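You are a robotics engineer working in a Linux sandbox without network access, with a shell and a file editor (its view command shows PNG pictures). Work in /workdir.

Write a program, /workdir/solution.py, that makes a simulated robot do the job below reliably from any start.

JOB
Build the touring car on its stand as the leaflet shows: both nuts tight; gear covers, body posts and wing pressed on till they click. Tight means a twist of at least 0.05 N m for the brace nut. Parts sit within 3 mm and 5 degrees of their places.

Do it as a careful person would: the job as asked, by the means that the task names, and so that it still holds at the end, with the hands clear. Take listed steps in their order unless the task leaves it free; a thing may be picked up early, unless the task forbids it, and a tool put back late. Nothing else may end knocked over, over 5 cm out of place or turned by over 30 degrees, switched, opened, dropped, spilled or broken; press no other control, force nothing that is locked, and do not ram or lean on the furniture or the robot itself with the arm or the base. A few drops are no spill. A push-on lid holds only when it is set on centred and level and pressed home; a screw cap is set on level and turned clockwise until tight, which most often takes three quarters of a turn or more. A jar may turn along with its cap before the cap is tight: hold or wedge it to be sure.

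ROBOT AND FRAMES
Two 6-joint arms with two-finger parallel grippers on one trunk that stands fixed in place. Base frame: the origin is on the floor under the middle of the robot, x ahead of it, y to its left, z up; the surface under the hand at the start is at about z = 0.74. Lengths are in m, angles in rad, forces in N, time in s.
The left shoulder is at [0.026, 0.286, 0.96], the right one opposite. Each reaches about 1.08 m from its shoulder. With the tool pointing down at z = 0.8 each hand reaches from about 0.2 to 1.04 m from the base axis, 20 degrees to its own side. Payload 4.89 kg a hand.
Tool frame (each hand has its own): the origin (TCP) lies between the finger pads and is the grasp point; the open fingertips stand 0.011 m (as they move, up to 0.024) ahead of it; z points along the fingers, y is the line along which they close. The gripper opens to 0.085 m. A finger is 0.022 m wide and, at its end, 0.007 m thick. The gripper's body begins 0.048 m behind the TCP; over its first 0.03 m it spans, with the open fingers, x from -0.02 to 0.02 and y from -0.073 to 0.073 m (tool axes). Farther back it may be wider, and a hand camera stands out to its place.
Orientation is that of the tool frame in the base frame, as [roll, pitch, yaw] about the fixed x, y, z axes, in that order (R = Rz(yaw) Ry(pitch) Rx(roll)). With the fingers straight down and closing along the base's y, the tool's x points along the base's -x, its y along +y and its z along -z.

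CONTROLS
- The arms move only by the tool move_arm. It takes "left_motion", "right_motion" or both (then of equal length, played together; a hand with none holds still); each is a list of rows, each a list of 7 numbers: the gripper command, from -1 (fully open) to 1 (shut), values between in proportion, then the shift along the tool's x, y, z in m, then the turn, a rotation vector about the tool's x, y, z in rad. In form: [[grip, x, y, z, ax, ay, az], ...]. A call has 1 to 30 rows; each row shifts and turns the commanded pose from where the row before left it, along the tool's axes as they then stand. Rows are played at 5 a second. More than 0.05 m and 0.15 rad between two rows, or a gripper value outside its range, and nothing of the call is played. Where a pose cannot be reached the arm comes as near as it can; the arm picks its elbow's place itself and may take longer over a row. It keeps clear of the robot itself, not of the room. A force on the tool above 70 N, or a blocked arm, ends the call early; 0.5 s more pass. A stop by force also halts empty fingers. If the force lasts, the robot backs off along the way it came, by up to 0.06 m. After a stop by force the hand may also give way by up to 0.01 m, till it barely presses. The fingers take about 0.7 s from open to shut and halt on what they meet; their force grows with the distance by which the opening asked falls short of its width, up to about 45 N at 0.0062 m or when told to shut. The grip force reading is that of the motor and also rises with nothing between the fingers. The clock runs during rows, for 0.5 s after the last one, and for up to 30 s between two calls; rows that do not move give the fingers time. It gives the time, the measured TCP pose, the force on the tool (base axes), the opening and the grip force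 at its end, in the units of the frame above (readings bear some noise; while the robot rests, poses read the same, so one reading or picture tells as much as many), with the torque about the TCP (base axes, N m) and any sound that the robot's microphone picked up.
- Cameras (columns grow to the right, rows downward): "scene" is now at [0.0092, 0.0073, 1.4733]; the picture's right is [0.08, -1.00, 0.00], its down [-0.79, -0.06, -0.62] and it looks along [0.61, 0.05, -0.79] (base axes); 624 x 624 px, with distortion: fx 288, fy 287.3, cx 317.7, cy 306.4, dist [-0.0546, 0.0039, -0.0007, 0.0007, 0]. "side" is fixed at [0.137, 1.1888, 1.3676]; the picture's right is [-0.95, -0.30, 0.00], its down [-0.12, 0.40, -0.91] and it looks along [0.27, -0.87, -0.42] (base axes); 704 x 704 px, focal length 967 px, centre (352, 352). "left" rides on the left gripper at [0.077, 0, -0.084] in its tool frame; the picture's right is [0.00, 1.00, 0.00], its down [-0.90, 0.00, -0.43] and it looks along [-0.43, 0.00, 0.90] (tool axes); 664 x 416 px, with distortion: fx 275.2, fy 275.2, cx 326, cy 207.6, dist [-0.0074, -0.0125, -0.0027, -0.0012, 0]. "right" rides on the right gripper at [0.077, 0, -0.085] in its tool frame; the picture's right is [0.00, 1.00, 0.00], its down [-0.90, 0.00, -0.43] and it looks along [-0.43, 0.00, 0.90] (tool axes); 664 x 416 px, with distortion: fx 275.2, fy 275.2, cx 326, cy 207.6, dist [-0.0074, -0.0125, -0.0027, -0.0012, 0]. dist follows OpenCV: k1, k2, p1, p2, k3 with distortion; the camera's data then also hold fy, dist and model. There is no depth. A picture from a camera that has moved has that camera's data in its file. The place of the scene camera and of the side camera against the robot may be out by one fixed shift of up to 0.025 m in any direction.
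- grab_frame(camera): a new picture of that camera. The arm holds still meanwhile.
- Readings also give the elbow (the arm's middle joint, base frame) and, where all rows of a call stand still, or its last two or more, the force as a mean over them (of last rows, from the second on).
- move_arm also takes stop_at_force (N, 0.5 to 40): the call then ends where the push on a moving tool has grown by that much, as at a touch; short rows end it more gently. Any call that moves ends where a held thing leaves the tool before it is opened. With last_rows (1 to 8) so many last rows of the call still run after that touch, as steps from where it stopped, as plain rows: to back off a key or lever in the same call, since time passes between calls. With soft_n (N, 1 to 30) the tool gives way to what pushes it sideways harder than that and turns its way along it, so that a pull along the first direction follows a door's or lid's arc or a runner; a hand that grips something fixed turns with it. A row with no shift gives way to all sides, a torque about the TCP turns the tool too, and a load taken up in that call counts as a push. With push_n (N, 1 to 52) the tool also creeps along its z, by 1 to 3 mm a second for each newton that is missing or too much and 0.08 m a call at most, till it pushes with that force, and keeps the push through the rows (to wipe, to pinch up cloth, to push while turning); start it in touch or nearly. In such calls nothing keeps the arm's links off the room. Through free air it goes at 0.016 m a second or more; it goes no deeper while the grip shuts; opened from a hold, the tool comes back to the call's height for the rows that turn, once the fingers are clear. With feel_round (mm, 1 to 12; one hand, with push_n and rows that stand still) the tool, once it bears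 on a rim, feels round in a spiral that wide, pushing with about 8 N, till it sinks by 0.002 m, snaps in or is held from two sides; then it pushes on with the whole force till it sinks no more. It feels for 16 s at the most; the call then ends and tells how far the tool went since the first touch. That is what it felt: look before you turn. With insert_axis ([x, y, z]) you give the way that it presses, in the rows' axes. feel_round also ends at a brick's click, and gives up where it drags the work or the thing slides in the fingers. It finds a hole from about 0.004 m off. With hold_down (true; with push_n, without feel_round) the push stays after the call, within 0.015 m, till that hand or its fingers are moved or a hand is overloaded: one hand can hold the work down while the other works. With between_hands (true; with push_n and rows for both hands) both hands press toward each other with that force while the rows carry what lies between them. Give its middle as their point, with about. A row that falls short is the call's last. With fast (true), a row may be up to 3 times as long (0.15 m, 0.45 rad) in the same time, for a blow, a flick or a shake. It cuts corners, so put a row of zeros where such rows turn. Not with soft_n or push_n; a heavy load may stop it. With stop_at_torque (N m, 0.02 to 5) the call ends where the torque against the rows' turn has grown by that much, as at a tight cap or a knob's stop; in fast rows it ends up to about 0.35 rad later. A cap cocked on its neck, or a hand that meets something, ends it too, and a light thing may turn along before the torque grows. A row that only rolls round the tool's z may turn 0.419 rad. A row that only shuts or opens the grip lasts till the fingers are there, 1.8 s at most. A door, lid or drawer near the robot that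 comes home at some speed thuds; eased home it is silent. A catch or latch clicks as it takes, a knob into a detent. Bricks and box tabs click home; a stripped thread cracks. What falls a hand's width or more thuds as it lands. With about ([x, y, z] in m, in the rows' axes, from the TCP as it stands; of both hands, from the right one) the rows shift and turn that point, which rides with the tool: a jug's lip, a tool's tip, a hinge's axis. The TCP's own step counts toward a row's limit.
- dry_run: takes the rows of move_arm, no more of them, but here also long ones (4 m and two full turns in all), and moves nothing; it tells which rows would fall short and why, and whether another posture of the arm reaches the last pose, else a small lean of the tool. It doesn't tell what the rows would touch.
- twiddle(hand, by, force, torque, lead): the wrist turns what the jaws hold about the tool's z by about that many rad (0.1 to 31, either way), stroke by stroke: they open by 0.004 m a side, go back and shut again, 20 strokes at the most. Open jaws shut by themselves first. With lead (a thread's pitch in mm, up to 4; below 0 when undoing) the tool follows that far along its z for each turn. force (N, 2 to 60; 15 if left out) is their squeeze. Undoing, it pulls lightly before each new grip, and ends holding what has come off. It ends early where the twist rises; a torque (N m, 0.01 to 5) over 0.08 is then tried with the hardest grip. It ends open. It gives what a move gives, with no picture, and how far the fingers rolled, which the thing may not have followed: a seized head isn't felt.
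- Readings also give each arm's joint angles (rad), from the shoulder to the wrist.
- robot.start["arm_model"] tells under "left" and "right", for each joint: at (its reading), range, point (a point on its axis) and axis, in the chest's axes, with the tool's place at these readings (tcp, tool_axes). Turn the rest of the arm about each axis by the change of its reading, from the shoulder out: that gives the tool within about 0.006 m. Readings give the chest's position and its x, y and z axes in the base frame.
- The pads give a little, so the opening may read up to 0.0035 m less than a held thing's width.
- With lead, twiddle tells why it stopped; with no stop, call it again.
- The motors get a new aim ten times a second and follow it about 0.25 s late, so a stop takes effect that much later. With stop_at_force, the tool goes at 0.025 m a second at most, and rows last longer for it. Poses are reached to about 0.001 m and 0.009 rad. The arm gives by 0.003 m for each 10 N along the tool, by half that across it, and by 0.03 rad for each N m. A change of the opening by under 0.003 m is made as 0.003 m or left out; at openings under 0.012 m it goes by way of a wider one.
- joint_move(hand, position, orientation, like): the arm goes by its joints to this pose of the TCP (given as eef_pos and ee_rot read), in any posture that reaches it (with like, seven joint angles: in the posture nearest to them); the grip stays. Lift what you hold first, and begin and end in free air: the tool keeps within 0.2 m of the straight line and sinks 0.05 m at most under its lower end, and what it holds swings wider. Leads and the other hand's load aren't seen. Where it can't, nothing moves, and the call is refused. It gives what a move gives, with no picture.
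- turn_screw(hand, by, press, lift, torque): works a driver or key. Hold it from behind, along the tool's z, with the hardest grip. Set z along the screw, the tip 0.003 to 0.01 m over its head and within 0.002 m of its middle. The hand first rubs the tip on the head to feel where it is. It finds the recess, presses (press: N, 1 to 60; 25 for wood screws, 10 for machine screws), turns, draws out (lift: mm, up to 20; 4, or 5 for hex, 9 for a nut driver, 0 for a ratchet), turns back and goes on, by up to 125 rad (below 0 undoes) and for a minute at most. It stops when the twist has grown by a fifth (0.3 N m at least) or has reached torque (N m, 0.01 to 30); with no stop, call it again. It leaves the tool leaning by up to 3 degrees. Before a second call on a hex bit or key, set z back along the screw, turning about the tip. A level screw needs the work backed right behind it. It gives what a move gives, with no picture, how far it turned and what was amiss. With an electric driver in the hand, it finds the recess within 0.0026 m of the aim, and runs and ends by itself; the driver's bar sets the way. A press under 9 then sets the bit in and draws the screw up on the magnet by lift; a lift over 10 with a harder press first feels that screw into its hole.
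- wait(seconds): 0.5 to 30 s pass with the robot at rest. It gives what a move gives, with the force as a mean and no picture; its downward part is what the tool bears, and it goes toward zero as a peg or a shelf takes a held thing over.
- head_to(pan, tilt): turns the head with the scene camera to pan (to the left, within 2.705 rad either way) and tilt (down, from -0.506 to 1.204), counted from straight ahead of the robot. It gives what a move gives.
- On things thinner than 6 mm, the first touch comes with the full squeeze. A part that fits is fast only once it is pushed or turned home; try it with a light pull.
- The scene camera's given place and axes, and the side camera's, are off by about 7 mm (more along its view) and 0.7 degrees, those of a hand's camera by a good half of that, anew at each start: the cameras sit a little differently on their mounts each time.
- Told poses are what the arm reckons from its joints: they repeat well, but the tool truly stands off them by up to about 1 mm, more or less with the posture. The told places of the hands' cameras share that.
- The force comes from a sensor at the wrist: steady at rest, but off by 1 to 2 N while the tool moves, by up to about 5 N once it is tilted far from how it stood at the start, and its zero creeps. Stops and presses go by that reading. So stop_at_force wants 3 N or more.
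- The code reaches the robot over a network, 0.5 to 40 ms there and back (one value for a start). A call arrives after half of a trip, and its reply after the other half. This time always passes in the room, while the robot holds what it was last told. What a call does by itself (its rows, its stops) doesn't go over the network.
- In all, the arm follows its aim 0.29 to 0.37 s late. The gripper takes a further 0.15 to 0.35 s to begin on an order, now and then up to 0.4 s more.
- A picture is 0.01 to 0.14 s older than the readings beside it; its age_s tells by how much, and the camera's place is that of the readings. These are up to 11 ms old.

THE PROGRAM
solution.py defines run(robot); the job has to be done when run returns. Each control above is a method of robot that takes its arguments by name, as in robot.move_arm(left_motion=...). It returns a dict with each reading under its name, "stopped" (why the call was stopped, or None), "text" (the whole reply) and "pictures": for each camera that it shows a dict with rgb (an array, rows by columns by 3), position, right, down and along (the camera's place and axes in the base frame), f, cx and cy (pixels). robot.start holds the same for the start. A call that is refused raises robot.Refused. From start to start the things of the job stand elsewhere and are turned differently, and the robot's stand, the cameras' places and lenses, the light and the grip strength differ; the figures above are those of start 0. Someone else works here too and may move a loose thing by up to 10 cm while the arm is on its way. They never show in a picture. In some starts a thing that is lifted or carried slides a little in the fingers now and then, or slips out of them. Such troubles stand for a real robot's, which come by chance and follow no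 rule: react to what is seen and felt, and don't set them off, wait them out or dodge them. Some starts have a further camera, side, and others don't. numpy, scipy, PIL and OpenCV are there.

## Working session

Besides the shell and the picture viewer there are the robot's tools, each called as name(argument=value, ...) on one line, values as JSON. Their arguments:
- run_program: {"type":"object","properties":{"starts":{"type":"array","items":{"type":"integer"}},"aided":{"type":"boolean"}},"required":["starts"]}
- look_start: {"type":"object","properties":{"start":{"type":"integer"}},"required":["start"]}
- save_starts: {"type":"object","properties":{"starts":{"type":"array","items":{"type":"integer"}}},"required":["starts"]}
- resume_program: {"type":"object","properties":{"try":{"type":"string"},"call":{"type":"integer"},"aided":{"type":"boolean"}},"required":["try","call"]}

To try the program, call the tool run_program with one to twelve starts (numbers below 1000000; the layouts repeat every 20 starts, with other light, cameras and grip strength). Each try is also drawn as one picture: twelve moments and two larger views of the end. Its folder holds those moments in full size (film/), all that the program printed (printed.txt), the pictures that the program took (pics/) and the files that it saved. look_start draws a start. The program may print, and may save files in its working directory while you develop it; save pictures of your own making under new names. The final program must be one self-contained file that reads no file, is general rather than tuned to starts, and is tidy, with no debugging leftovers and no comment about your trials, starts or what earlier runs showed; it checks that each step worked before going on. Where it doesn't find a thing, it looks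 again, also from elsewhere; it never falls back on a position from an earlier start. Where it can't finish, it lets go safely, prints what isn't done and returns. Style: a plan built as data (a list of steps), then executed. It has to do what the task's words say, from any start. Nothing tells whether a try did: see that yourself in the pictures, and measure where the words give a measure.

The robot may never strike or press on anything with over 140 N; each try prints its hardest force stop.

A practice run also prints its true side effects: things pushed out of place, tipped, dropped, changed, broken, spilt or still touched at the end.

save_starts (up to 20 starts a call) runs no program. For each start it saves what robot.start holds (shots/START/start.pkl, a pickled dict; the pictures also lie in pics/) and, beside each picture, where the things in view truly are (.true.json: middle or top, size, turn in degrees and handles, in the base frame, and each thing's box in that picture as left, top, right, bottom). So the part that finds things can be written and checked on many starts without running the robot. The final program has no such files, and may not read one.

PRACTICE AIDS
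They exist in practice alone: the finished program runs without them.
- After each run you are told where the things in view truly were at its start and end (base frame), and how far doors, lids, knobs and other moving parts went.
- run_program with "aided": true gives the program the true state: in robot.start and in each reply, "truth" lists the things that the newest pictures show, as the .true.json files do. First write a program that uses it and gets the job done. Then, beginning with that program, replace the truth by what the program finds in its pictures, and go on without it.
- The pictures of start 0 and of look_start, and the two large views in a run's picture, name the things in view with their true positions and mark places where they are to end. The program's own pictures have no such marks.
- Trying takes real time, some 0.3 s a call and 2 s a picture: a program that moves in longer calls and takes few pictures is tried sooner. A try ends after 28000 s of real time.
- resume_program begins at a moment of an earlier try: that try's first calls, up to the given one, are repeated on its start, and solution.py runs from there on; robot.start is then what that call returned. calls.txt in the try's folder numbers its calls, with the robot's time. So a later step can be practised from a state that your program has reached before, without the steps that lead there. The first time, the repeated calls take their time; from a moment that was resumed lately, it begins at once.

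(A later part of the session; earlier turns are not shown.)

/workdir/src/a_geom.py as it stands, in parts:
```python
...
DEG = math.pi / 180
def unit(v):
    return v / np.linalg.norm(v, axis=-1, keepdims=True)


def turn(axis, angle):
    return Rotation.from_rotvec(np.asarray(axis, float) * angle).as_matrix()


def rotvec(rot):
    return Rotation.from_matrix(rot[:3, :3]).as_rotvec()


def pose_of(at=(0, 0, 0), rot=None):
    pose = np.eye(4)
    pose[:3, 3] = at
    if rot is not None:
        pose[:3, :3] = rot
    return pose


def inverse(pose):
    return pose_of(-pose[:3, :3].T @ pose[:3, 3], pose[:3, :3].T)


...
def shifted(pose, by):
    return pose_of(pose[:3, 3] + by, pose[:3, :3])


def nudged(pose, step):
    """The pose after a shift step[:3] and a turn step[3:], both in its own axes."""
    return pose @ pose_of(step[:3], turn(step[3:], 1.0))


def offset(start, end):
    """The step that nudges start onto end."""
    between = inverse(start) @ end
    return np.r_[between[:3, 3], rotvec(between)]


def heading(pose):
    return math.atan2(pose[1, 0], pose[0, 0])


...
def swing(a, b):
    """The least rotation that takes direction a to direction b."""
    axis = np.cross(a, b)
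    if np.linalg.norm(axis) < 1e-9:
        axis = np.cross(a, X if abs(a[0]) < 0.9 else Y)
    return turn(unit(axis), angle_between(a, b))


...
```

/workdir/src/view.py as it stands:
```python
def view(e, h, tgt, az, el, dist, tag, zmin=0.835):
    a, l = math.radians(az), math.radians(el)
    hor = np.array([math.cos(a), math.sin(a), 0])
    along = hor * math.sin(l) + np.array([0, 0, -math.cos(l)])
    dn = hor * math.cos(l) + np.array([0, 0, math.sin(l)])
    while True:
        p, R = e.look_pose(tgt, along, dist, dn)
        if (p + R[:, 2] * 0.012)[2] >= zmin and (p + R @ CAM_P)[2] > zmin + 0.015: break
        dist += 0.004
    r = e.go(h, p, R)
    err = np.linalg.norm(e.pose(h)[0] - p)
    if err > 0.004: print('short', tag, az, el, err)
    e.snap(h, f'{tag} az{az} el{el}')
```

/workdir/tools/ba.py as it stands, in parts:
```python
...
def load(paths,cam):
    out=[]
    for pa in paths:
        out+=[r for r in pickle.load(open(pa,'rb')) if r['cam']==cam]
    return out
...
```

```bash
cd /workdir; mkdir -p old; mv src/e?.py src/explib.py src/view.py old/; cat > src/d_hand.py <<'E'
# ---------------------------------------------------------------------------
# The arms
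# ---------------------------------------------------------------------------

DOWN = np.diag([-1.0, 1.0, -1.0])
OPEN = 85.0


class Trouble(Exception):
    """A step did not go as planned."""


def tip_reach(opening):
    """How far the fingertips stand ahead of the TCP."""
    return math.sqrt(57.5 ** 2 - (opening / 2 - 5.5) ** 2) - 33


class Hand:
    """One arm with its gripper and camera. Rows add up on the commanded pose, which is kept in aim."""

    WRIST, ASIDE, LINK, REACH, ROLL = 242, 134, 100, 800, 2.98

    def __init__(self, robot, side):
        self.robot, self.side = robot, side
        self.sign = 1 if side == 'left' else -1
        start = robot.start
        self.base = (np.array(start['chest position']) + start['arm_model'][side]['point'][0]) * 1000
        self.read(start)
        self.aim = self.pose
        self.asked = OPEN
        self.told_mount = inverse(self.pose) @ told_pose(start['pictures'][side])
        self.mount = self.told_mount

    def read(self, reply):
        value = lambda name: np.array(reply[f'{self.side}_{name}'])
        self.pose = pose_of(value('eef_pos') * 1000, Rotation.from_euler('xyz', value('ee_rot')).as_matrix())
        self.opening = float(value('opening')) * 1000
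        self.force = value('mean force' if f'{self.side}_mean force' in reply else 'ft_force')
        self.text = reply.get('text', '')

    def wrist(self, position, along):
        """The tool's axes with the last joint at zero."""
        x, y, _ = position - self.WRIST * along - self.base
        bearing = math.atan2(y, x) + self.sign * math.asin(min(1, self.ASIDE / math.hypot(x, y)))
        back = unit(np.cross([-math.sin(bearing), math.cos(bearing), 0], along))
        return np.c_[back, np.cross(along, back), along]

    def roll(self, pose):
        return heading(self.wrist(pose[:3, 3], pose[:3, 2]).T @ pose[:3, :3])

    def reaches(self, pose, floor):
        """Whether the arm gets to the pose with its wrist well above the floor."""
        position, along = pose[:3, 3], pose[:3, 2]
        frame = self.wrist(position, along)
        joint = position - self.WRIST * along + self.LINK * frame[:, 0]
        stretch = np.sum(np.square(joint - self.base)) - self.ASIDE ** 2
        return (200 ** 2 < stretch < self.REACH ** 2 and joint[2] > floor + 122
                and abs(heading(frame.T @ pose[:3, :3])) < self.ROLL)

    def line(self, start, goal, step=40):
        """Poses along a straight line; the last joint turns the way that stays within its range."""
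        way, tilt = goal[:3, 3] - start[:3, 3], rotvec(swing(start[:3, 2], goal[:3, 2]))
        roll, length = self.roll(start), np.linalg.norm(way)
        spin = self.roll(goal) - roll
        count = max(1, math.ceil(max(length / step, (abs(spin) + np.linalg.norm(tilt)) / 0.13 + length / 60)))
        poses = []
        for t in np.arange(1, count + 1) / count:
            position = start[:3, 3] + t * way
            poses.append(pose_of(position, self.wrist(position, turn(tilt, t) @ start[:3, 2]) @ turn(Z, roll + t * spin)))
        return poses

    def rows(self, poses):
        rows = []
        for pose in poses:
            step = offset(self.aim, pose)
            rows.append([1 - 2 * self.asked / OPEN, *(step[:3] / 1000).tolist(), *step[3:].tolist()])
            self.aim = pose
        return rows

    def play(self, poses, **options):
        """Runs through the poses; tells whether the arm was stopped on the way."""
        for first in range(0, len(poses), 30):
            reply = self.robot.move_arm(**{f'{self.side}_motion': self.rows(poses[first:first + 30])}, **options)
            self.read(reply)
            if reply['stopped']:
                self.aim = self.pose
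                return True
            error = offset(self.aim, self.pose)
            if np.linalg.norm(error[:3]) < 1.2:
                self.aim = nudged(self.aim, 0.2 * error)
        return False

    def go(self, *goals):
        """Moves through free air and comes to rest at each goal."""
        poses, start = [], self.aim
        for goal in goals:
            poses += self.line(start, goal) + [goal]
            start = goal
        if self.play(poses) or np.linalg.norm(self.pose[:3, 3] - start[:3, 3]) > 5:
            self.aim = self.pose
            raise Trouble(f'the {self.side} arm did not get where it was sent')

    def view_pose(self, target, bearing, slant, distance):
        """The tool pose at which the camera faces the target, slanted from straight down toward the bearing."""
        camera = turn(Z, bearing) @ turn(Y, -slant) @ np.c_[Y, X, -Z]
        return pose_of(target - distance * camera[:, 2], camera) @ inverse(self.mount)
E
cat > src/x_collect.py <<'E'
import pickle
def told_pose(picture):
    u, _, vt = np.linalg.svd(np.array([picture['right'], picture['down'], picture['along']]).T)
    return pose_of(np.array(picture['position']) * 1000, u @ vt)
def run(robot):
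    log = []; things = {}
    def note(r):
        for t in r.get('truth') or []: things[(t['name'], tuple(np.round(t['centre'], 2)))] = t
    note(robot.start)
    deck = [t for t in things.values() if t['name'] == 'top deck'][0]
    C = np.array([round((deck['centre'][0] * 1000 + 130 - 32) / 50) * 50 + 32, round((deck['centre'][1] * 1000 + 8) / 50) * 50 - 8, 748.0])
    print(C)
    hands = [Hand(robot, s) for s in ('left', 'right')]
    def snap(h, tag):
        r = robot.grab_frame(camera=h.side); note(r)
        log.append(dict(tag=tag, cam=h.side, pic=r['pictures'][h.side], tool=h.pose, opening=h.opening))
    park = lambda h: h.go(pose_of((420, h.sign * 600, 1080), DOWN))
    try:
        park(hands[1])
        for h in hands:
            s = h.sign
            h.go(pose_of((C[0] - 100, C[1] + s * 100, 1000), DOWN))
            for b, sl, dy in ((0, 0, 40), (0, 52, 40), (-90, 50, 0), (-90, 5, 0), (90, 5, 0), (90, 50, 0)):
                P = h.view_pose(C + (0, s * dy, 25), b * DEG, sl * DEG, 200)
                if not h.reaches(P, 748): print('far', h.side, b, sl); continue
                h.go(P); snap(h, 'cal')
            for dx, dy in ((47, 110), (-73, 110), (-193, 110), (-193, 320), (-73, 320), (47, 320)):
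                P = pose_of(C + (dx, s * dy, 175), DOWN)
                if not h.reaches(P, 748): print('far', h.side, dx, dy)
                h.go(P); snap(h, 'survey')
            h.go(shifted(h.aim, 80 * Z)); park(h)
    finally:
        pickle.dump(dict(log=log, things=list(things.values()), C=C, start=robot.start), open('log.pkl', 'wb'))
E
cat src/a_geom.py src/d_hand.py src/x_collect.py > solution.py; python3 -c "import solution"
```

```text
(no output)
```

run_program(starts=[0,1,2,3,4,5,6,7,8,9], aided=true)

```text
start 0: the program ran to its end; ended at 93 s after 55 calls; force stops 0; side effects: none; picture: runs/011_start0/film.png
truly, at the start (base frame, m): drive battery middle [0.435, 0.382, 0.757], turned -90.0 degrees; battery brace middle [0.408, 0.295, 0.759], turned 144.0 degrees; receiver middle [0.573, 0.195, 0.756], turned -167.0 degrees; steering servo middle [0.455, 0.095, 0.764], turned -114.0 degrees; speed control middle [0.413, 0.142, 0.758], turned 163.0 degrees; drive motor middle [0.434, -0.041, 0.765], turned -90.0 degrees; wheel axle middle [0.632, 0.333, 0.778], turned -90.0 degrees; wheel axle middle [0.632, -0.151, 0.778], turned -90.0 degrees; drive shaft middle [0.434, -0.176, 0.769], turned -90.0 degrees; top deck middle [0.502, 0.092, 0.762], turned -90.0 degrees; foam bumper middle [0.499, 0.324, 0.756], turned 0.0 degrees; brace nut middle [0.352, 0.43, 0.748], turned -33.0 degrees; brace nut middle [0.668, -0.321, 0.746], turned -15.0 degrees; gear cover middle [0.508, 0.421, 0.755], turned -62.0 degrees; gear cover middle [0.612, -0.294, 0.751], turned -163.0 degrees; body post middle [0.657, 0.453, 0.754], turned 172.0 degrees
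truly, at the end (base frame, m): drive battery middle [0.435, 0.382, 0.757], turned -90.0 degrees; battery brace middle [0.408, 0.295, 0.759], turned 144.0 degrees; receiver middle [0.573, 0.195, 0.756], turned -167.0 degrees; steering servo middle [0.455, 0.095, 0.764], turned -114.0 degrees; speed control middle [0.413, 0.142, 0.758], turned 163.0 degrees; drive motor middle [0.434, -0.041, 0.765], turned -90.0 degrees; wheel axle middle [0.632, 0.333, 0.778], turned -90.0 degrees; wheel axle middle [0.632, -0.151, 0.778], turned -90.0 degrees; drive shaft middle [0.434, -0.176, 0.769], turned -90.0 degrees; top deck middle [0.502, 0.092, 0.762], turned -90.0 degrees; foam bumper middle [0.499, 0.324, 0.756], turned 0.0 degrees; brace nut middle [0.352, 0.43, 0.748], turned -33.0 degrees; brace nut middle [0.668, -0.321, 0.746], turned -15.0 degrees; gear cover middle [0.508, 0.421, 0.755], turned -62.0 degrees; gear cover middle [0.612, -0.294, 0.751], turned -163.0 degrees; body post middle [0.657, 0.453, 0.754], turned 172.0 degrees
[632.  92. 748.]

start 1: the program ran to its end; ended at 80 s after 49 calls; force stops 0; side effects: none; picture: runs/011_start1/film.png
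truly, at the start (base frame, m): drive battery middle [0.535, 0.182, 0.757], turned -90.0 degrees; battery brace middle [0.505, 0.079, 0.757], turned 174.0 degrees; receiver middle [0.666, -0.043, 0.756], turned 162.0 degrees; steering servo middle [0.544, -0.116, 0.764], turned 77.0 degrees; speed control middle [0.55, -0.169, 0.758], turned 148.0 degrees; drive motor middle [0.534, -0.241, 0.765], turned -90.0 degrees; wheel axle middle [0.732, 0.133, 0.778], turned -90.0 degrees; wheel axle middle [0.732, -0.351, 0.778], turned -90.0 degrees; drive shaft middle [0.534, -0.376, 0.769], turned -90.0 degrees; top deck middle [0.602, -0.108, 0.762], turned -90.0 degrees; foam bumper middle [0.599, 0.124, 0.756], turned 0.0 degrees; brace nut middle [0.476, 0.129, 0.746], turned -18.0 degrees; brace nut middle [0.598, -0.526, 0.746], turned 50.0 degrees; gear cover middle [0.837, 0.264, 0.751], turned -178.0 degrees; gear cover middle [0.662, -0.484, 0.752], turned -159.0 degrees; body post middle [0.637, 0.246, 0.754], turned 155.0 degrees
truly, at the end (base frame, m): drive battery middle [0.535, 0.182, 0.757], turned -90.0 degrees; battery brace middle [0.505, 0.079, 0.757], turned 174.0 degrees; receiver middle [0.666, -0.043, 0.756], turned 162.0 degrees; steering servo middle [0.544, -0.116, 0.764], turned 77.0 degrees; speed control middle [0.55, -0.169, 0.758], turned 148.0 degrees; drive motor middle [0.534, -0.241, 0.765], turned -90.0 degrees; wheel axle middle [0.732, 0.133, 0.778], turned -90.0 degrees; wheel axle middle [0.732, -0.351, 0.778], turned -90.0 degrees; drive shaft middle [0.534, -0.376, 0.769], turned -90.0 degrees; top deck middle [0.602, -0.108, 0.762], turned -90.0 degrees; foam bumper middle [0.599, 0.124, 0.756], turned 0.0 degrees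; brace nut middle [0.476, 0.129, 0.746], turned -18.0 degrees; brace nut middle [0.598, -0.526, 0.746], turned 50.0 degrees; gear cover middle [0.837, 0.264, 0.751], turned -178.0 degrees; gear cover middle [0.662, -0.484, 0.752], turned -159.0 degrees; body post middle [0.637, 0.246, 0.754], turned 155.0 degrees
[ 732. -108.  748.]
far left 0 0
far left -90 5
far left 90 50

start 2: the program ran to its end; ended at 90 s after 55 calls; force stops 0; side effects: none; picture: runs/011_start2/film.png
truly, at the start (base frame, m): drive battery middle [0.414, 0.398, 0.757], turned -30.0 degrees; battery brace middle [0.405, 0.254, 0.754], turned 93.0 degrees; receiver middle [0.561, 0.254, 0.756], turned 45.0 degrees; steering servo middle [0.416, 0.118, 0.764], turned -172.0 degrees; speed control middle [0.549, 0.174, 0.758], turned -98.0 degrees; drive motor middle [0.42, 0.01, 0.762], turned 83.0 degrees; wheel axle middle [0.632, 0.332, 0.778], turned -90.0 degrees; wheel axle middle [0.596, -0.143, 0.778], turned -75.0 degrees; drive shaft middle [0.434, -0.176, 0.769], turned -90.0 degrees; top deck middle [0.502, 0.092, 0.762], turned -90.0 degrees; foam bumper middle [0.5, 0.324, 0.756], turned 0.0 degrees; brace nut middle [0.45, 0.472, 0.748], turned 15.0 degrees; brace nut middle [0.675, -0.322, 0.746], turned 162.0 degrees; gear cover middle [0.731, 0.439, 0.752], turned 104.0 degrees; gear cover middle [0.573, -0.327, 0.747], turned -31.0 degrees; body post middle [0.574, 0.421, 0.754], turned 140.0 degrees
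truly, at the end (base frame, m): drive battery middle [0.414, 0.398, 0.757], turned -30.0 degrees; battery brace middle [0.405, 0.254, 0.754], turned 93.0 degrees; receiver middle [0.561, 0.254, 0.756], turned 45.0 degrees; steering servo middle [0.416, 0.118, 0.764], turned -172.0 degrees; speed control middle [0.549, 0.174, 0.758], turned -98.0 degrees; drive motor middle [0.42, 0.01, 0.762], turned 83.0 degrees; wheel axle middle [0.632, 0.332, 0.778], turned -90.0 degrees; wheel axle middle [0.596, -0.143, 0.778], turned -75.0 degrees; drive shaft middle [0.434, -0.176, 0.769], turned -90.0 degrees; top deck middle [0.502, 0.092, 0.762], turned -90.0 degrees; foam bumper middle [0.5, 0.324, 0.756], turned 0.0 degrees; brace nut middle [0.45, 0.472, 0.748], turned 15.0 degrees; brace nut middle [0.675, -0.322, 0.746], turned 162.0 degrees; gear cover middle [0.731, 0.439, 0.752], turned 104.0 degrees; gear cover middle [0.573, -0.327, 0.747], turned -31.0 degrees; body post middle [0.574, 0.421, 0.754], turned 140.0 degrees
[632.  92. 748.]

start 3: the program ran to its end; ended at 73 s after 43 calls; force stops 0; side effects: none; picture: runs/011_start3/film.png
truly, at the start (base frame, m): drive battery middle [0.615, 0.316, 0.757], turned -10.0 degrees; battery brace middle [0.619, 0.15, 0.754], turned 177.0 degrees; receiver middle [0.779, -0.083, 0.756], turned 56.0 degrees; steering servo middle [0.749, 0.016, 0.764], turned -17.0 degrees; speed control middle [0.616, 0.006, 0.758], turned 30.0 degrees; drive motor middle [0.634, -0.091, 0.765], turned -90.0 degrees; wheel axle middle [0.832, 0.283, 0.778], turned -90.0 degrees; wheel axle middle [0.832, -0.201, 0.778], turned -90.0 degrees; drive shaft middle [0.634, -0.226, 0.769], turned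 -90.0 degrees; top deck middle [0.702, 0.042, 0.762], turned -90.0 degrees; foam bumper middle [0.72, 0.306, 0.756], turned -177.0 degrees; brace nut middle [0.811, 0.42, 0.746], turned 109.0 degrees; brace nut middle [0.667, -0.358, 0.746], turned -82.0 degrees; gear cover middle [0.663, 0.421, 0.752], turned -168.0 degrees; gear cover middle [0.872, -0.375, 0.747], turned -119.0 degrees; body post middle [0.939, 0.403, 0.746], turned 180.0 degrees
truly, at the end (base frame, m): drive battery middle [0.615, 0.316, 0.757], turned -10.0 degrees; battery brace middle [0.619, 0.15, 0.754], turned 177.0 degrees; receiver middle [0.779, -0.083, 0.756], turned 56.0 degrees; steering servo middle [0.749, 0.016, 0.764], turned -17.0 degrees; speed control middle [0.616, 0.006, 0.758], turned 30.0 degrees; drive motor middle [0.634, -0.091, 0.765], turned -90.0 degrees; wheel axle middle [0.832, 0.283, 0.778], turned -90.0 degrees; wheel axle middle [0.832, -0.201, 0.778], turned -90.0 degrees; drive shaft middle [0.634, -0.226, 0.769], turned -90.0 degrees; top deck middle [0.702, 0.042, 0.762], turned -90.0 degrees; foam bumper middle [0.72, 0.306, 0.756], turned -177.0 degrees; brace nut middle [0.811, 0.42, 0.746], turned 109.0 degrees; brace nut middle [0.667, -0.358, 0.746], turned -82.0 degrees; gear cover middle [0.663, 0.421, 0.752], turned -168.0 degrees; gear cover middle [0.872, -0.375, 0.747], turned -119.0 degrees; body post middle [0.939, 0.403, 0.746], turned 180.0 degrees
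[832.  42. 748.]
far left 0 0
far left -90 5
far left 90 50
far right 0 0
far right -90 50
far right 90 5
far right 47 110

start 4: the program ran to its end; ended at 91 s after 55 calls; force stops 0; side effects: none; picture: runs/011_start4/film.png
truly, at the start (base frame, m): drive battery middle [0.43, 0.264, 0.757], turned 96.0 degrees; battery brace middle [0.435, 0.157, 0.762], turned -90.0 degrees; receiver middle [0.59, -0.16, 0.756], turned 175.0 degrees; steering servo middle [0.547, -0.133, 0.764], turned -38.0 degrees; speed control middle [0.428, -0.037, 0.758], turned 6.0 degrees; drive motor middle [0.434, -0.141, 0.765], turned -90.0 degrees; wheel axle middle [0.632, 0.233, 0.778], turned -90.0 degrees; wheel axle middle [0.632, -0.251, 0.778], turned -90.0 degrees; drive shaft middle [0.434, -0.276, 0.769], turned -90.0 degrees; top deck middle [0.502, -0.008, 0.762], turned -90.0 degrees; foam bumper middle [0.499, 0.224, 0.756], turned 0.0 degrees; brace nut middle [0.504, 0.32, 0.754], turned 123.0 degrees; brace nut middle [0.511, -0.322, 0.754], turned 110.0 degrees; gear cover middle [0.682, 0.314, 0.755], turned -90.0 degrees; gear cover middle [0.689, -0.37, 0.755], turned -102.0 degrees; body post middle [0.588, 0.334, 0.754], turned -176.0 degrees
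truly, at the end (base frame, m): drive battery middle [0.43, 0.264, 0.757], turned 96.0 degrees; battery brace middle [0.435, 0.157, 0.762], turned -90.0 degrees; receiver middle [0.59, -0.16, 0.756], turned 175.0 degrees; steering servo middle [0.547, -0.133, 0.764], turned -38.0 degrees; speed control middle [0.428, -0.037, 0.758], turned 6.0 degrees; drive motor middle [0.434, -0.141, 0.765], turned -90.0 degrees; wheel axle middle [0.632, 0.233, 0.778], turned -90.0 degrees; wheel axle middle [0.632, -0.251, 0.778], turned -90.0 degrees; drive shaft middle [0.434, -0.276, 0.769], turned -90.0 degrees; top deck middle [0.502, -0.008, 0.762], turned -90.0 degrees; foam bumper middle [0.499, 0.224, 0.756], turned 0.0 degrees; brace nut middle [0.504, 0.32, 0.754], turned 123.0 degrees; brace nut middle [0.511, -0.322, 0.754], turned 110.0 degrees; gear cover middle [0.682, 0.314, 0.755], turned -90.0 degrees; gear cover middle [0.689, -0.37, 0.755], turned -102.0 degrees; body post middle [0.588, 0.334, 0.754], turned -176.0 degrees
[632.  -8. 748.]

start 5: the program ran to its end; ended at 84 s after 51 calls; force stops 0; side effects: none; picture: runs/011_start5/film.png
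truly, at the start (base frame, m): drive battery middle [0.568, 0.204, 0.757], turned 178.0 degrees; battery brace middle [0.477, 0.103, 0.754], turned -141.0 degrees; receiver middle [0.617, 0.001, 0.756], turned -169.0 degrees; steering servo middle [0.485, -0.099, 0.764], turned -90.0 degrees; speed control middle [0.502, -0.174, 0.758], turned 116.0 degrees; drive motor middle [0.484, -0.241, 0.765], turned -90.0 degrees; wheel axle middle [0.682, 0.133, 0.778], turned -90.0 degrees; wheel axle middle [0.682, -0.351, 0.778], turned -90.0 degrees; drive shaft middle [0.484, -0.376, 0.769], turned -90.0 degrees; top deck middle [0.552, -0.108, 0.762], turned -90.0 degrees; foam bumper middle [0.549, 0.124, 0.756], turned 0.0 degrees; brace nut middle [0.573, 0.246, 0.754], turned -95.0 degrees; brace nut middle [0.732, -0.469, 0.754], turned -164.0 degrees; gear cover middle [0.649, 0.247, 0.755], turned -60.0 degrees; gear cover middle [0.65, -0.507, 0.747], turned 131.0 degrees; body post middle [0.704, 0.266, 0.746], turned -90.0 degrees
truly, at the end (base frame, m): drive battery middle [0.568, 0.204, 0.757], turned 178.0 degrees; battery brace middle [0.477, 0.103, 0.754], turned -141.0 degrees; receiver middle [0.617, 0.001, 0.756], turned -169.0 degrees; steering servo middle [0.485, -0.099, 0.764], turned -90.0 degrees; speed control middle [0.502, -0.174, 0.758], turned 116.0 degrees; drive motor middle [0.484, -0.241, 0.765], turned -90.0 degrees; wheel axle middle [0.682, 0.133, 0.778], turned -90.0 degrees; wheel axle middle [0.682, -0.351, 0.778], turned -90.0 degrees; drive shaft middle [0.484, -0.376, 0.769], turned -90.0 degrees; top deck middle [0.552, -0.108, 0.762], turned -90.0 degrees; foam bumper middle [0.549, 0.124, 0.756], turned 0.0 degrees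; brace nut middle [0.573, 0.246, 0.754], turned -95.0 degrees; brace nut middle [0.732, -0.469, 0.754], turned -164.0 degrees; gear cover middle [0.649, 0.247, 0.755], turned -60.0 degrees; gear cover middle [0.65, -0.507, 0.747], turned 131.0 degrees; body post middle [0.704, 0.266, 0.746], turned -90.0 degrees
[ 682. -108.  748.]
far left 0 0
far left 90 50

start 6: the program ran to its end; ended at 93 s after 55 calls; force stops 0; side effects: none; picture: runs/011_start6/film.png
truly, at the start (base frame, m): drive battery middle [0.485, 0.232, 0.757], turned -90.0 degrees; battery brace middle [0.485, 0.107, 0.762], turned -90.0 degrees; receiver middle [0.624, 0.083, 0.756], turned 77.0 degrees; steering servo middle [0.457, -0.042, 0.764], turned 39.0 degrees; speed control middle [0.508, -0.125, 0.758], turned -146.0 degrees; drive motor middle [0.484, -0.191, 0.765], turned -90.0 degrees; wheel axle middle [0.682, 0.183, 0.778], turned -90.0 degrees; wheel axle middle [0.682, -0.301, 0.778], turned -90.0 degrees; drive shaft middle [0.484, -0.326, 0.769], turned -90.0 degrees; top deck middle [0.552, -0.058, 0.762], turned -90.0 degrees; foam bumper middle [0.55, 0.174, 0.756], turned 0.0 degrees; brace nut middle [0.433, 0.321, 0.746], turned -22.0 degrees; brace nut middle [0.688, -0.431, 0.748], turned 80.0 degrees; gear cover middle [0.791, 0.269, 0.752], turned 115.0 degrees; gear cover middle [0.743, -0.371, 0.755], turned 8.0 degrees; body post middle [0.419, 0.247, 0.746], turned -168.0 degrees
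truly, at the end (base frame, m): drive battery middle [0.485, 0.232, 0.757], turned -90.0 degrees; battery brace middle [0.485, 0.107, 0.762], turned -90.0 degrees; receiver middle [0.624, 0.083, 0.756], turned 77.0 degrees; steering servo middle [0.457, -0.042, 0.764], turned 39.0 degrees; speed control middle [0.508, -0.125, 0.758], turned -146.0 degrees; drive motor middle [0.484, -0.191, 0.765], turned -90.0 degrees; wheel axle middle [0.682, 0.183, 0.778], turned -90.0 degrees; wheel axle middle [0.682, -0.301, 0.778], turned -90.0 degrees; drive shaft middle [0.484, -0.326, 0.769], turned -90.0 degrees; top deck middle [0.552, -0.058, 0.762], turned -90.0 degrees; foam bumper middle [0.55, 0.174, 0.756], turned 0.0 degrees; brace nut middle [0.433, 0.321, 0.746], turned -22.0 degrees; brace nut middle [0.688, -0.431, 0.748], turned 80.0 degrees; gear cover middle [0.791, 0.269, 0.752], turned 115.0 degrees; gear cover middle [0.743, -0.371, 0.755], turned 8.0 degrees; body post middle [0.419, 0.247, 0.746], turned -168.0 degrees
[682. -58. 748.]

start 7: the program crashed; ended at 22 s after 9 calls; force stops 0; side effects: none; picture: runs/011_start7/film.png
truly, at the start (base frame, m): drive battery middle [0.635, 0.182, 0.757], turned -90.0 degrees; battery brace middle [0.615, 0.078, 0.754], turned -56.0 degrees; receiver middle [0.751, -0.134, 0.756], turned -4.0 degrees; steering servo middle [0.635, -0.099, 0.764], turned -90.0 degrees; speed control middle [0.615, -0.051, 0.758], turned -177.0 degrees; drive motor middle [0.615, -0.175, 0.762], turned -78.0 degrees; wheel axle middle [0.832, 0.133, 0.778], turned -90.0 degrees; wheel axle middle [0.832, -0.351, 0.778], turned -90.0 degrees; drive shaft middle [0.634, -0.376, 0.769], turned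 -90.0 degrees; top deck middle [0.702, -0.108, 0.762], turned -90.0 degrees; foam bumper middle [0.699, 0.124, 0.756], turned 0.0 degrees; brace nut middle [0.786, 0.232, 0.754], turned -22.0 degrees; brace nut middle [0.691, -0.441, 0.754], turned 10.0 degrees; gear cover middle [0.85, 0.253, 0.755], turned 51.0 degrees; gear cover middle [0.786, -0.476, 0.754], turned 127.0 degrees; body post middle [0.736, 0.247, 0.754], turned -132.0 degrees
truly, at the end (base frame, m): drive battery middle [0.635, 0.182, 0.757], turned -90.0 degrees; battery brace middle [0.615, 0.078, 0.754], turned -56.0 degrees; receiver middle [0.751, -0.134, 0.756], turned -4.0 degrees; steering servo middle [0.635, -0.099, 0.764], turned -90.0 degrees; speed control middle [0.615, -0.051, 0.758], turned -177.0 degrees; drive motor middle [0.615, -0.175, 0.762], turned -78.0 degrees; wheel axle middle [0.832, 0.133, 0.778], turned -90.0 degrees; wheel axle middle [0.832, -0.351, 0.778], turned -90.0 degrees; drive shaft middle [0.634, -0.376, 0.769], turned -90.0 degrees; top deck middle [0.702, -0.108, 0.762], turned -90.0 degrees; foam bumper middle [0.699, 0.124, 0.756], turned 0.0 degrees; brace nut middle [0.786, 0.232, 0.754], turned -22.0 degrees; brace nut middle [0.691, -0.441, 0.754], turned 10.0 degrees; gear cover middle [0.85, 0.253, 0.755], turned 51.0 degrees; gear cover middle [0.786, -0.476, 0.754], turned 127.0 degrees; body post middle [0.736, 0.247, 0.754], turned -132.0 degrees
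[ 832. -108.  748.]
far left 0 0
far left -90 5
far left 90 50
far left 47 110
Traceback (most recent call last):
  File "solution.py", line 325, in run
    h.go(P); snap(h, 'survey')
    ~~~~^^^
  File "solution.py", line 290, in go
    raise Trouble(f'the {self.side} arm did not get where it was sent')
<run_path>.Trouble: the left arm did not get where it was sent

start 8: the program ran to its end; ended at 86 s after 51 calls; force stops 0; side effects: none; picture: runs/011_start8/film.png
truly, at the start (base frame, m): drive battery middle [0.523, 0.293, 0.757], turned 0.0 degrees; battery brace middle [0.509, 0.255, 0.754], turned -179.0 degrees; receiver middle [0.652, 0.121, 0.756], turned -28.0 degrees; steering servo middle [0.538, 0.0, 0.764], turned -143.0 degrees; speed control middle [0.648, 0.191, 0.758], turned 88.0 degrees; drive motor middle [0.534, -0.091, 0.765], turned -90.0 degrees; wheel axle middle [0.732, 0.283, 0.778], turned -90.0 degrees; wheel axle middle [0.732, -0.201, 0.778], turned -90.0 degrees; drive shaft middle [0.534, -0.226, 0.769], turned -90.0 degrees; top deck middle [0.602, 0.042, 0.762], turned -90.0 degrees; foam bumper middle [0.6, 0.274, 0.756], turned 0.0 degrees; brace nut middle [0.518, 0.405, 0.754], turned -108.0 degrees; brace nut middle [0.683, -0.356, 0.746], turned -36.0 degrees; gear cover middle [0.578, 0.382, 0.755], turned -71.0 degrees; gear cover middle [0.649, -0.29, 0.755], turned 135.0 degrees; body post middle [0.826, 0.378, 0.754], turned 50.0 degrees
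truly, at the end (base frame, m): drive battery middle [0.523, 0.293, 0.757], turned 0.0 degrees; battery brace middle [0.509, 0.255, 0.754], turned -179.0 degrees; receiver middle [0.652, 0.121, 0.756], turned -28.0 degrees; steering servo middle [0.538, 0.0, 0.764], turned -143.0 degrees; speed control middle [0.648, 0.191, 0.758], turned 88.0 degrees; drive motor middle [0.534, -0.091, 0.765], turned -90.0 degrees; wheel axle middle [0.732, 0.283, 0.778], turned -90.0 degrees; wheel axle middle [0.732, -0.201, 0.778], turned -90.0 degrees; drive shaft middle [0.534, -0.226, 0.769], turned -90.0 degrees; top deck middle [0.602, 0.042, 0.762], turned -90.0 degrees; foam bumper middle [0.6, 0.274, 0.756], turned 0.0 degrees; brace nut middle [0.518, 0.405, 0.754], turned -108.0 degrees; brace nut middle [0.683, -0.356, 0.746], turned -36.0 degrees; gear cover middle [0.578, 0.382, 0.755], turned -71.0 degrees; gear cover middle [0.649, -0.29, 0.755], turned 135.0 degrees; body post middle [0.826, 0.378, 0.754], turned 50.0 degrees
[732.  42. 748.]
far right 0 0
far right -90 50

start 9: the program ran to its end; ended at 73 s after 43 calls; force stops 0; side effects: none; picture: runs/011_start9/film.png
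truly, at the start (base frame, m): drive battery middle [0.646, 0.311, 0.757], turned -110.0 degrees; battery brace middle [0.62, 0.09, 0.759], turned 58.0 degrees; receiver middle [0.777, 0.119, 0.756], turned 21.0 degrees; steering servo middle [0.747, -0.073, 0.764], turned -161.0 degrees; speed control middle [0.659, -0.055, 0.758], turned -116.0 degrees; drive motor middle [0.634, -0.141, 0.765], turned -90.0 degrees; wheel axle middle [0.832, 0.233, 0.778], turned -90.0 degrees; wheel axle middle [0.832, -0.251, 0.778], turned -90.0 degrees; drive shaft middle [0.634, -0.276, 0.769], turned -90.0 degrees; top deck middle [0.702, -0.008, 0.762], turned -90.0 degrees; foam bumper middle [0.7, 0.224, 0.756], turned 0.0 degrees; brace nut middle [0.812, 0.369, 0.746], turned -22.0 degrees; brace nut middle [0.741, -0.382, 0.748], turned -154.0 degrees; gear cover middle [0.882, 0.314, 0.755], turned -90.0 degrees; gear cover middle [0.803, -0.324, 0.755], turned -176.0 degrees; body post middle [0.922, 0.316, 0.754], turned -90.0 degrees
truly, at the end (base frame, m): drive battery middle [0.646, 0.311, 0.757], turned -110.0 degrees; battery brace middle [0.62, 0.09, 0.759], turned 58.0 degrees; receiver middle [0.777, 0.119, 0.756], turned 21.0 degrees; steering servo middle [0.747, -0.073, 0.764], turned -161.0 degrees; speed control middle [0.659, -0.055, 0.758], turned -116.0 degrees; drive motor middle [0.634, -0.141, 0.765], turned -90.0 degrees; wheel axle middle [0.832, 0.233, 0.778], turned -90.0 degrees; wheel axle middle [0.832, -0.251, 0.778], turned -90.0 degrees; drive shaft middle [0.634, -0.276, 0.769], turned -90.0 degrees; top deck middle [0.702, -0.008, 0.762], turned -90.0 degrees; foam bumper middle [0.7, 0.224, 0.756], turned 0.0 degrees; brace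 nut middle [0.812, 0.369, 0.746], turned -22.0 degrees; brace nut middle [0.741, -0.382, 0.748], turned -154.0 degrees; gear cover middle [0.882, 0.314, 0.755], turned -90.0 degrees; gear cover middle [0.803, -0.324, 0.755], turned -176.0 degrees; body post middle [0.922, 0.316, 0.754], turned -90.0 degrees
[832.  -8. 748.]
far left 0 0
far left -90 5
far left 90 50
far right 0 0
far right -90 50
far right 90 5
```

```bash
cd /workdir; python3 - <<'E'
import re
s=open('src/d_hand.py').read()
i=s.index('    def view_pose')
s=s[:i]+'''    def view_pose(self, target, bearing, slant, distance):
        """The tool pose that has the target in the clear part of the picture, seen from the given distance
        along a ray that is slanted from straight down toward the bearing."""
        ray = turn(Z, bearing) @ turn(Y, -slant) @ np.c_[Y, X, -Z]
        return pose_of(target - distance * ray[:, 2], ray @ turn(X, -15 * DEG)) @ inverse(self.mount)

    def leaned(self, pose, pivot):
        """The pose, then the same leaned ever farther about the pivot, the way that lengthens the reach."""
        axis = unit(np.cross(pivot - self.base, Z))
        return [pose_of(pivot, turn(axis, lean * DEG)) @ shifted(pose, -pivot) for lean in range(0, 45, 6)]
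'''
open('src/d_hand.py','w').write(s)
s=open('src/x_collect.py').read()
a=s.index("            h.go(pose_of((C[0] - 100"); b=s.index("            h.go(shifted(h.aim, 80")
s=s[:a]+'''            h.go(pose_of((C[0] - 150, C[1] + s * 150, 1000), DOWN))
            def look(T, b, sl, d, tag):
                P = [p for p in h.leaned(h.view_pose(T, b * DEG, sl * DEG, d), T) if h.reaches(p, 748)]
                if not P: print('far', h.side, b, sl, T - C); return
                h.go(P[0]); snap(h, tag)
            for b, sl, dy in ((0, -10, 40), (0, 40, 40), (-90, 38, 0), (-90, -5, 0), (90, -5, 0), (90, 38, 0)):
                look(C + (0, s * dy, 25), b, sl, 200, 'cal')
            for dx, dy in ((30, 110), (-90, 110), (-210, 110), (-210, 320), (-90, 320), (30, 320)):
                look(C + (dx, s * dy, 0), 0, 10, 265, 'survey')
'''+s[b:].replace("h.go(shifted(h.aim, 80 * Z)); park(h)","h.go(shifted(h.aim, (-100, 0, 60))); park(h)")
open('src/x_collect.py','w').write(s)
E
cat src/a_geom.py src/d_hand.py src/x_collect.py > solution.py; python3 - <<'E'
import sys; sys.path.insert(0,'/workdir')
from solution import *
import pickle
class R: start=pickle.load(open('/workdir/shots/7/start.pkl','rb'))
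h=Hand(R,'left'); np.set_printoptions(precision=2,suppress=True)
T=np.array([832,0,748.]); P=h.view_pose(T,0,10*DEG,265); print(P); print(h.leaned(P,T)[3])
E
```

```text
[[ -1.     0.    -0.01 861.51]
 [  0.     1.    -0.     0.27]
 [  0.01  -0.    -1.   923.45]
 [  0.     0.     0.     1.  ]]
[[ -0.96   0.02   0.27 812.77]
 [ -0.02   0.99  -0.15  26.78]
 [ -0.27  -0.15  -0.95 922.84]
 [  0.     0.     0.     1.  ]]
```

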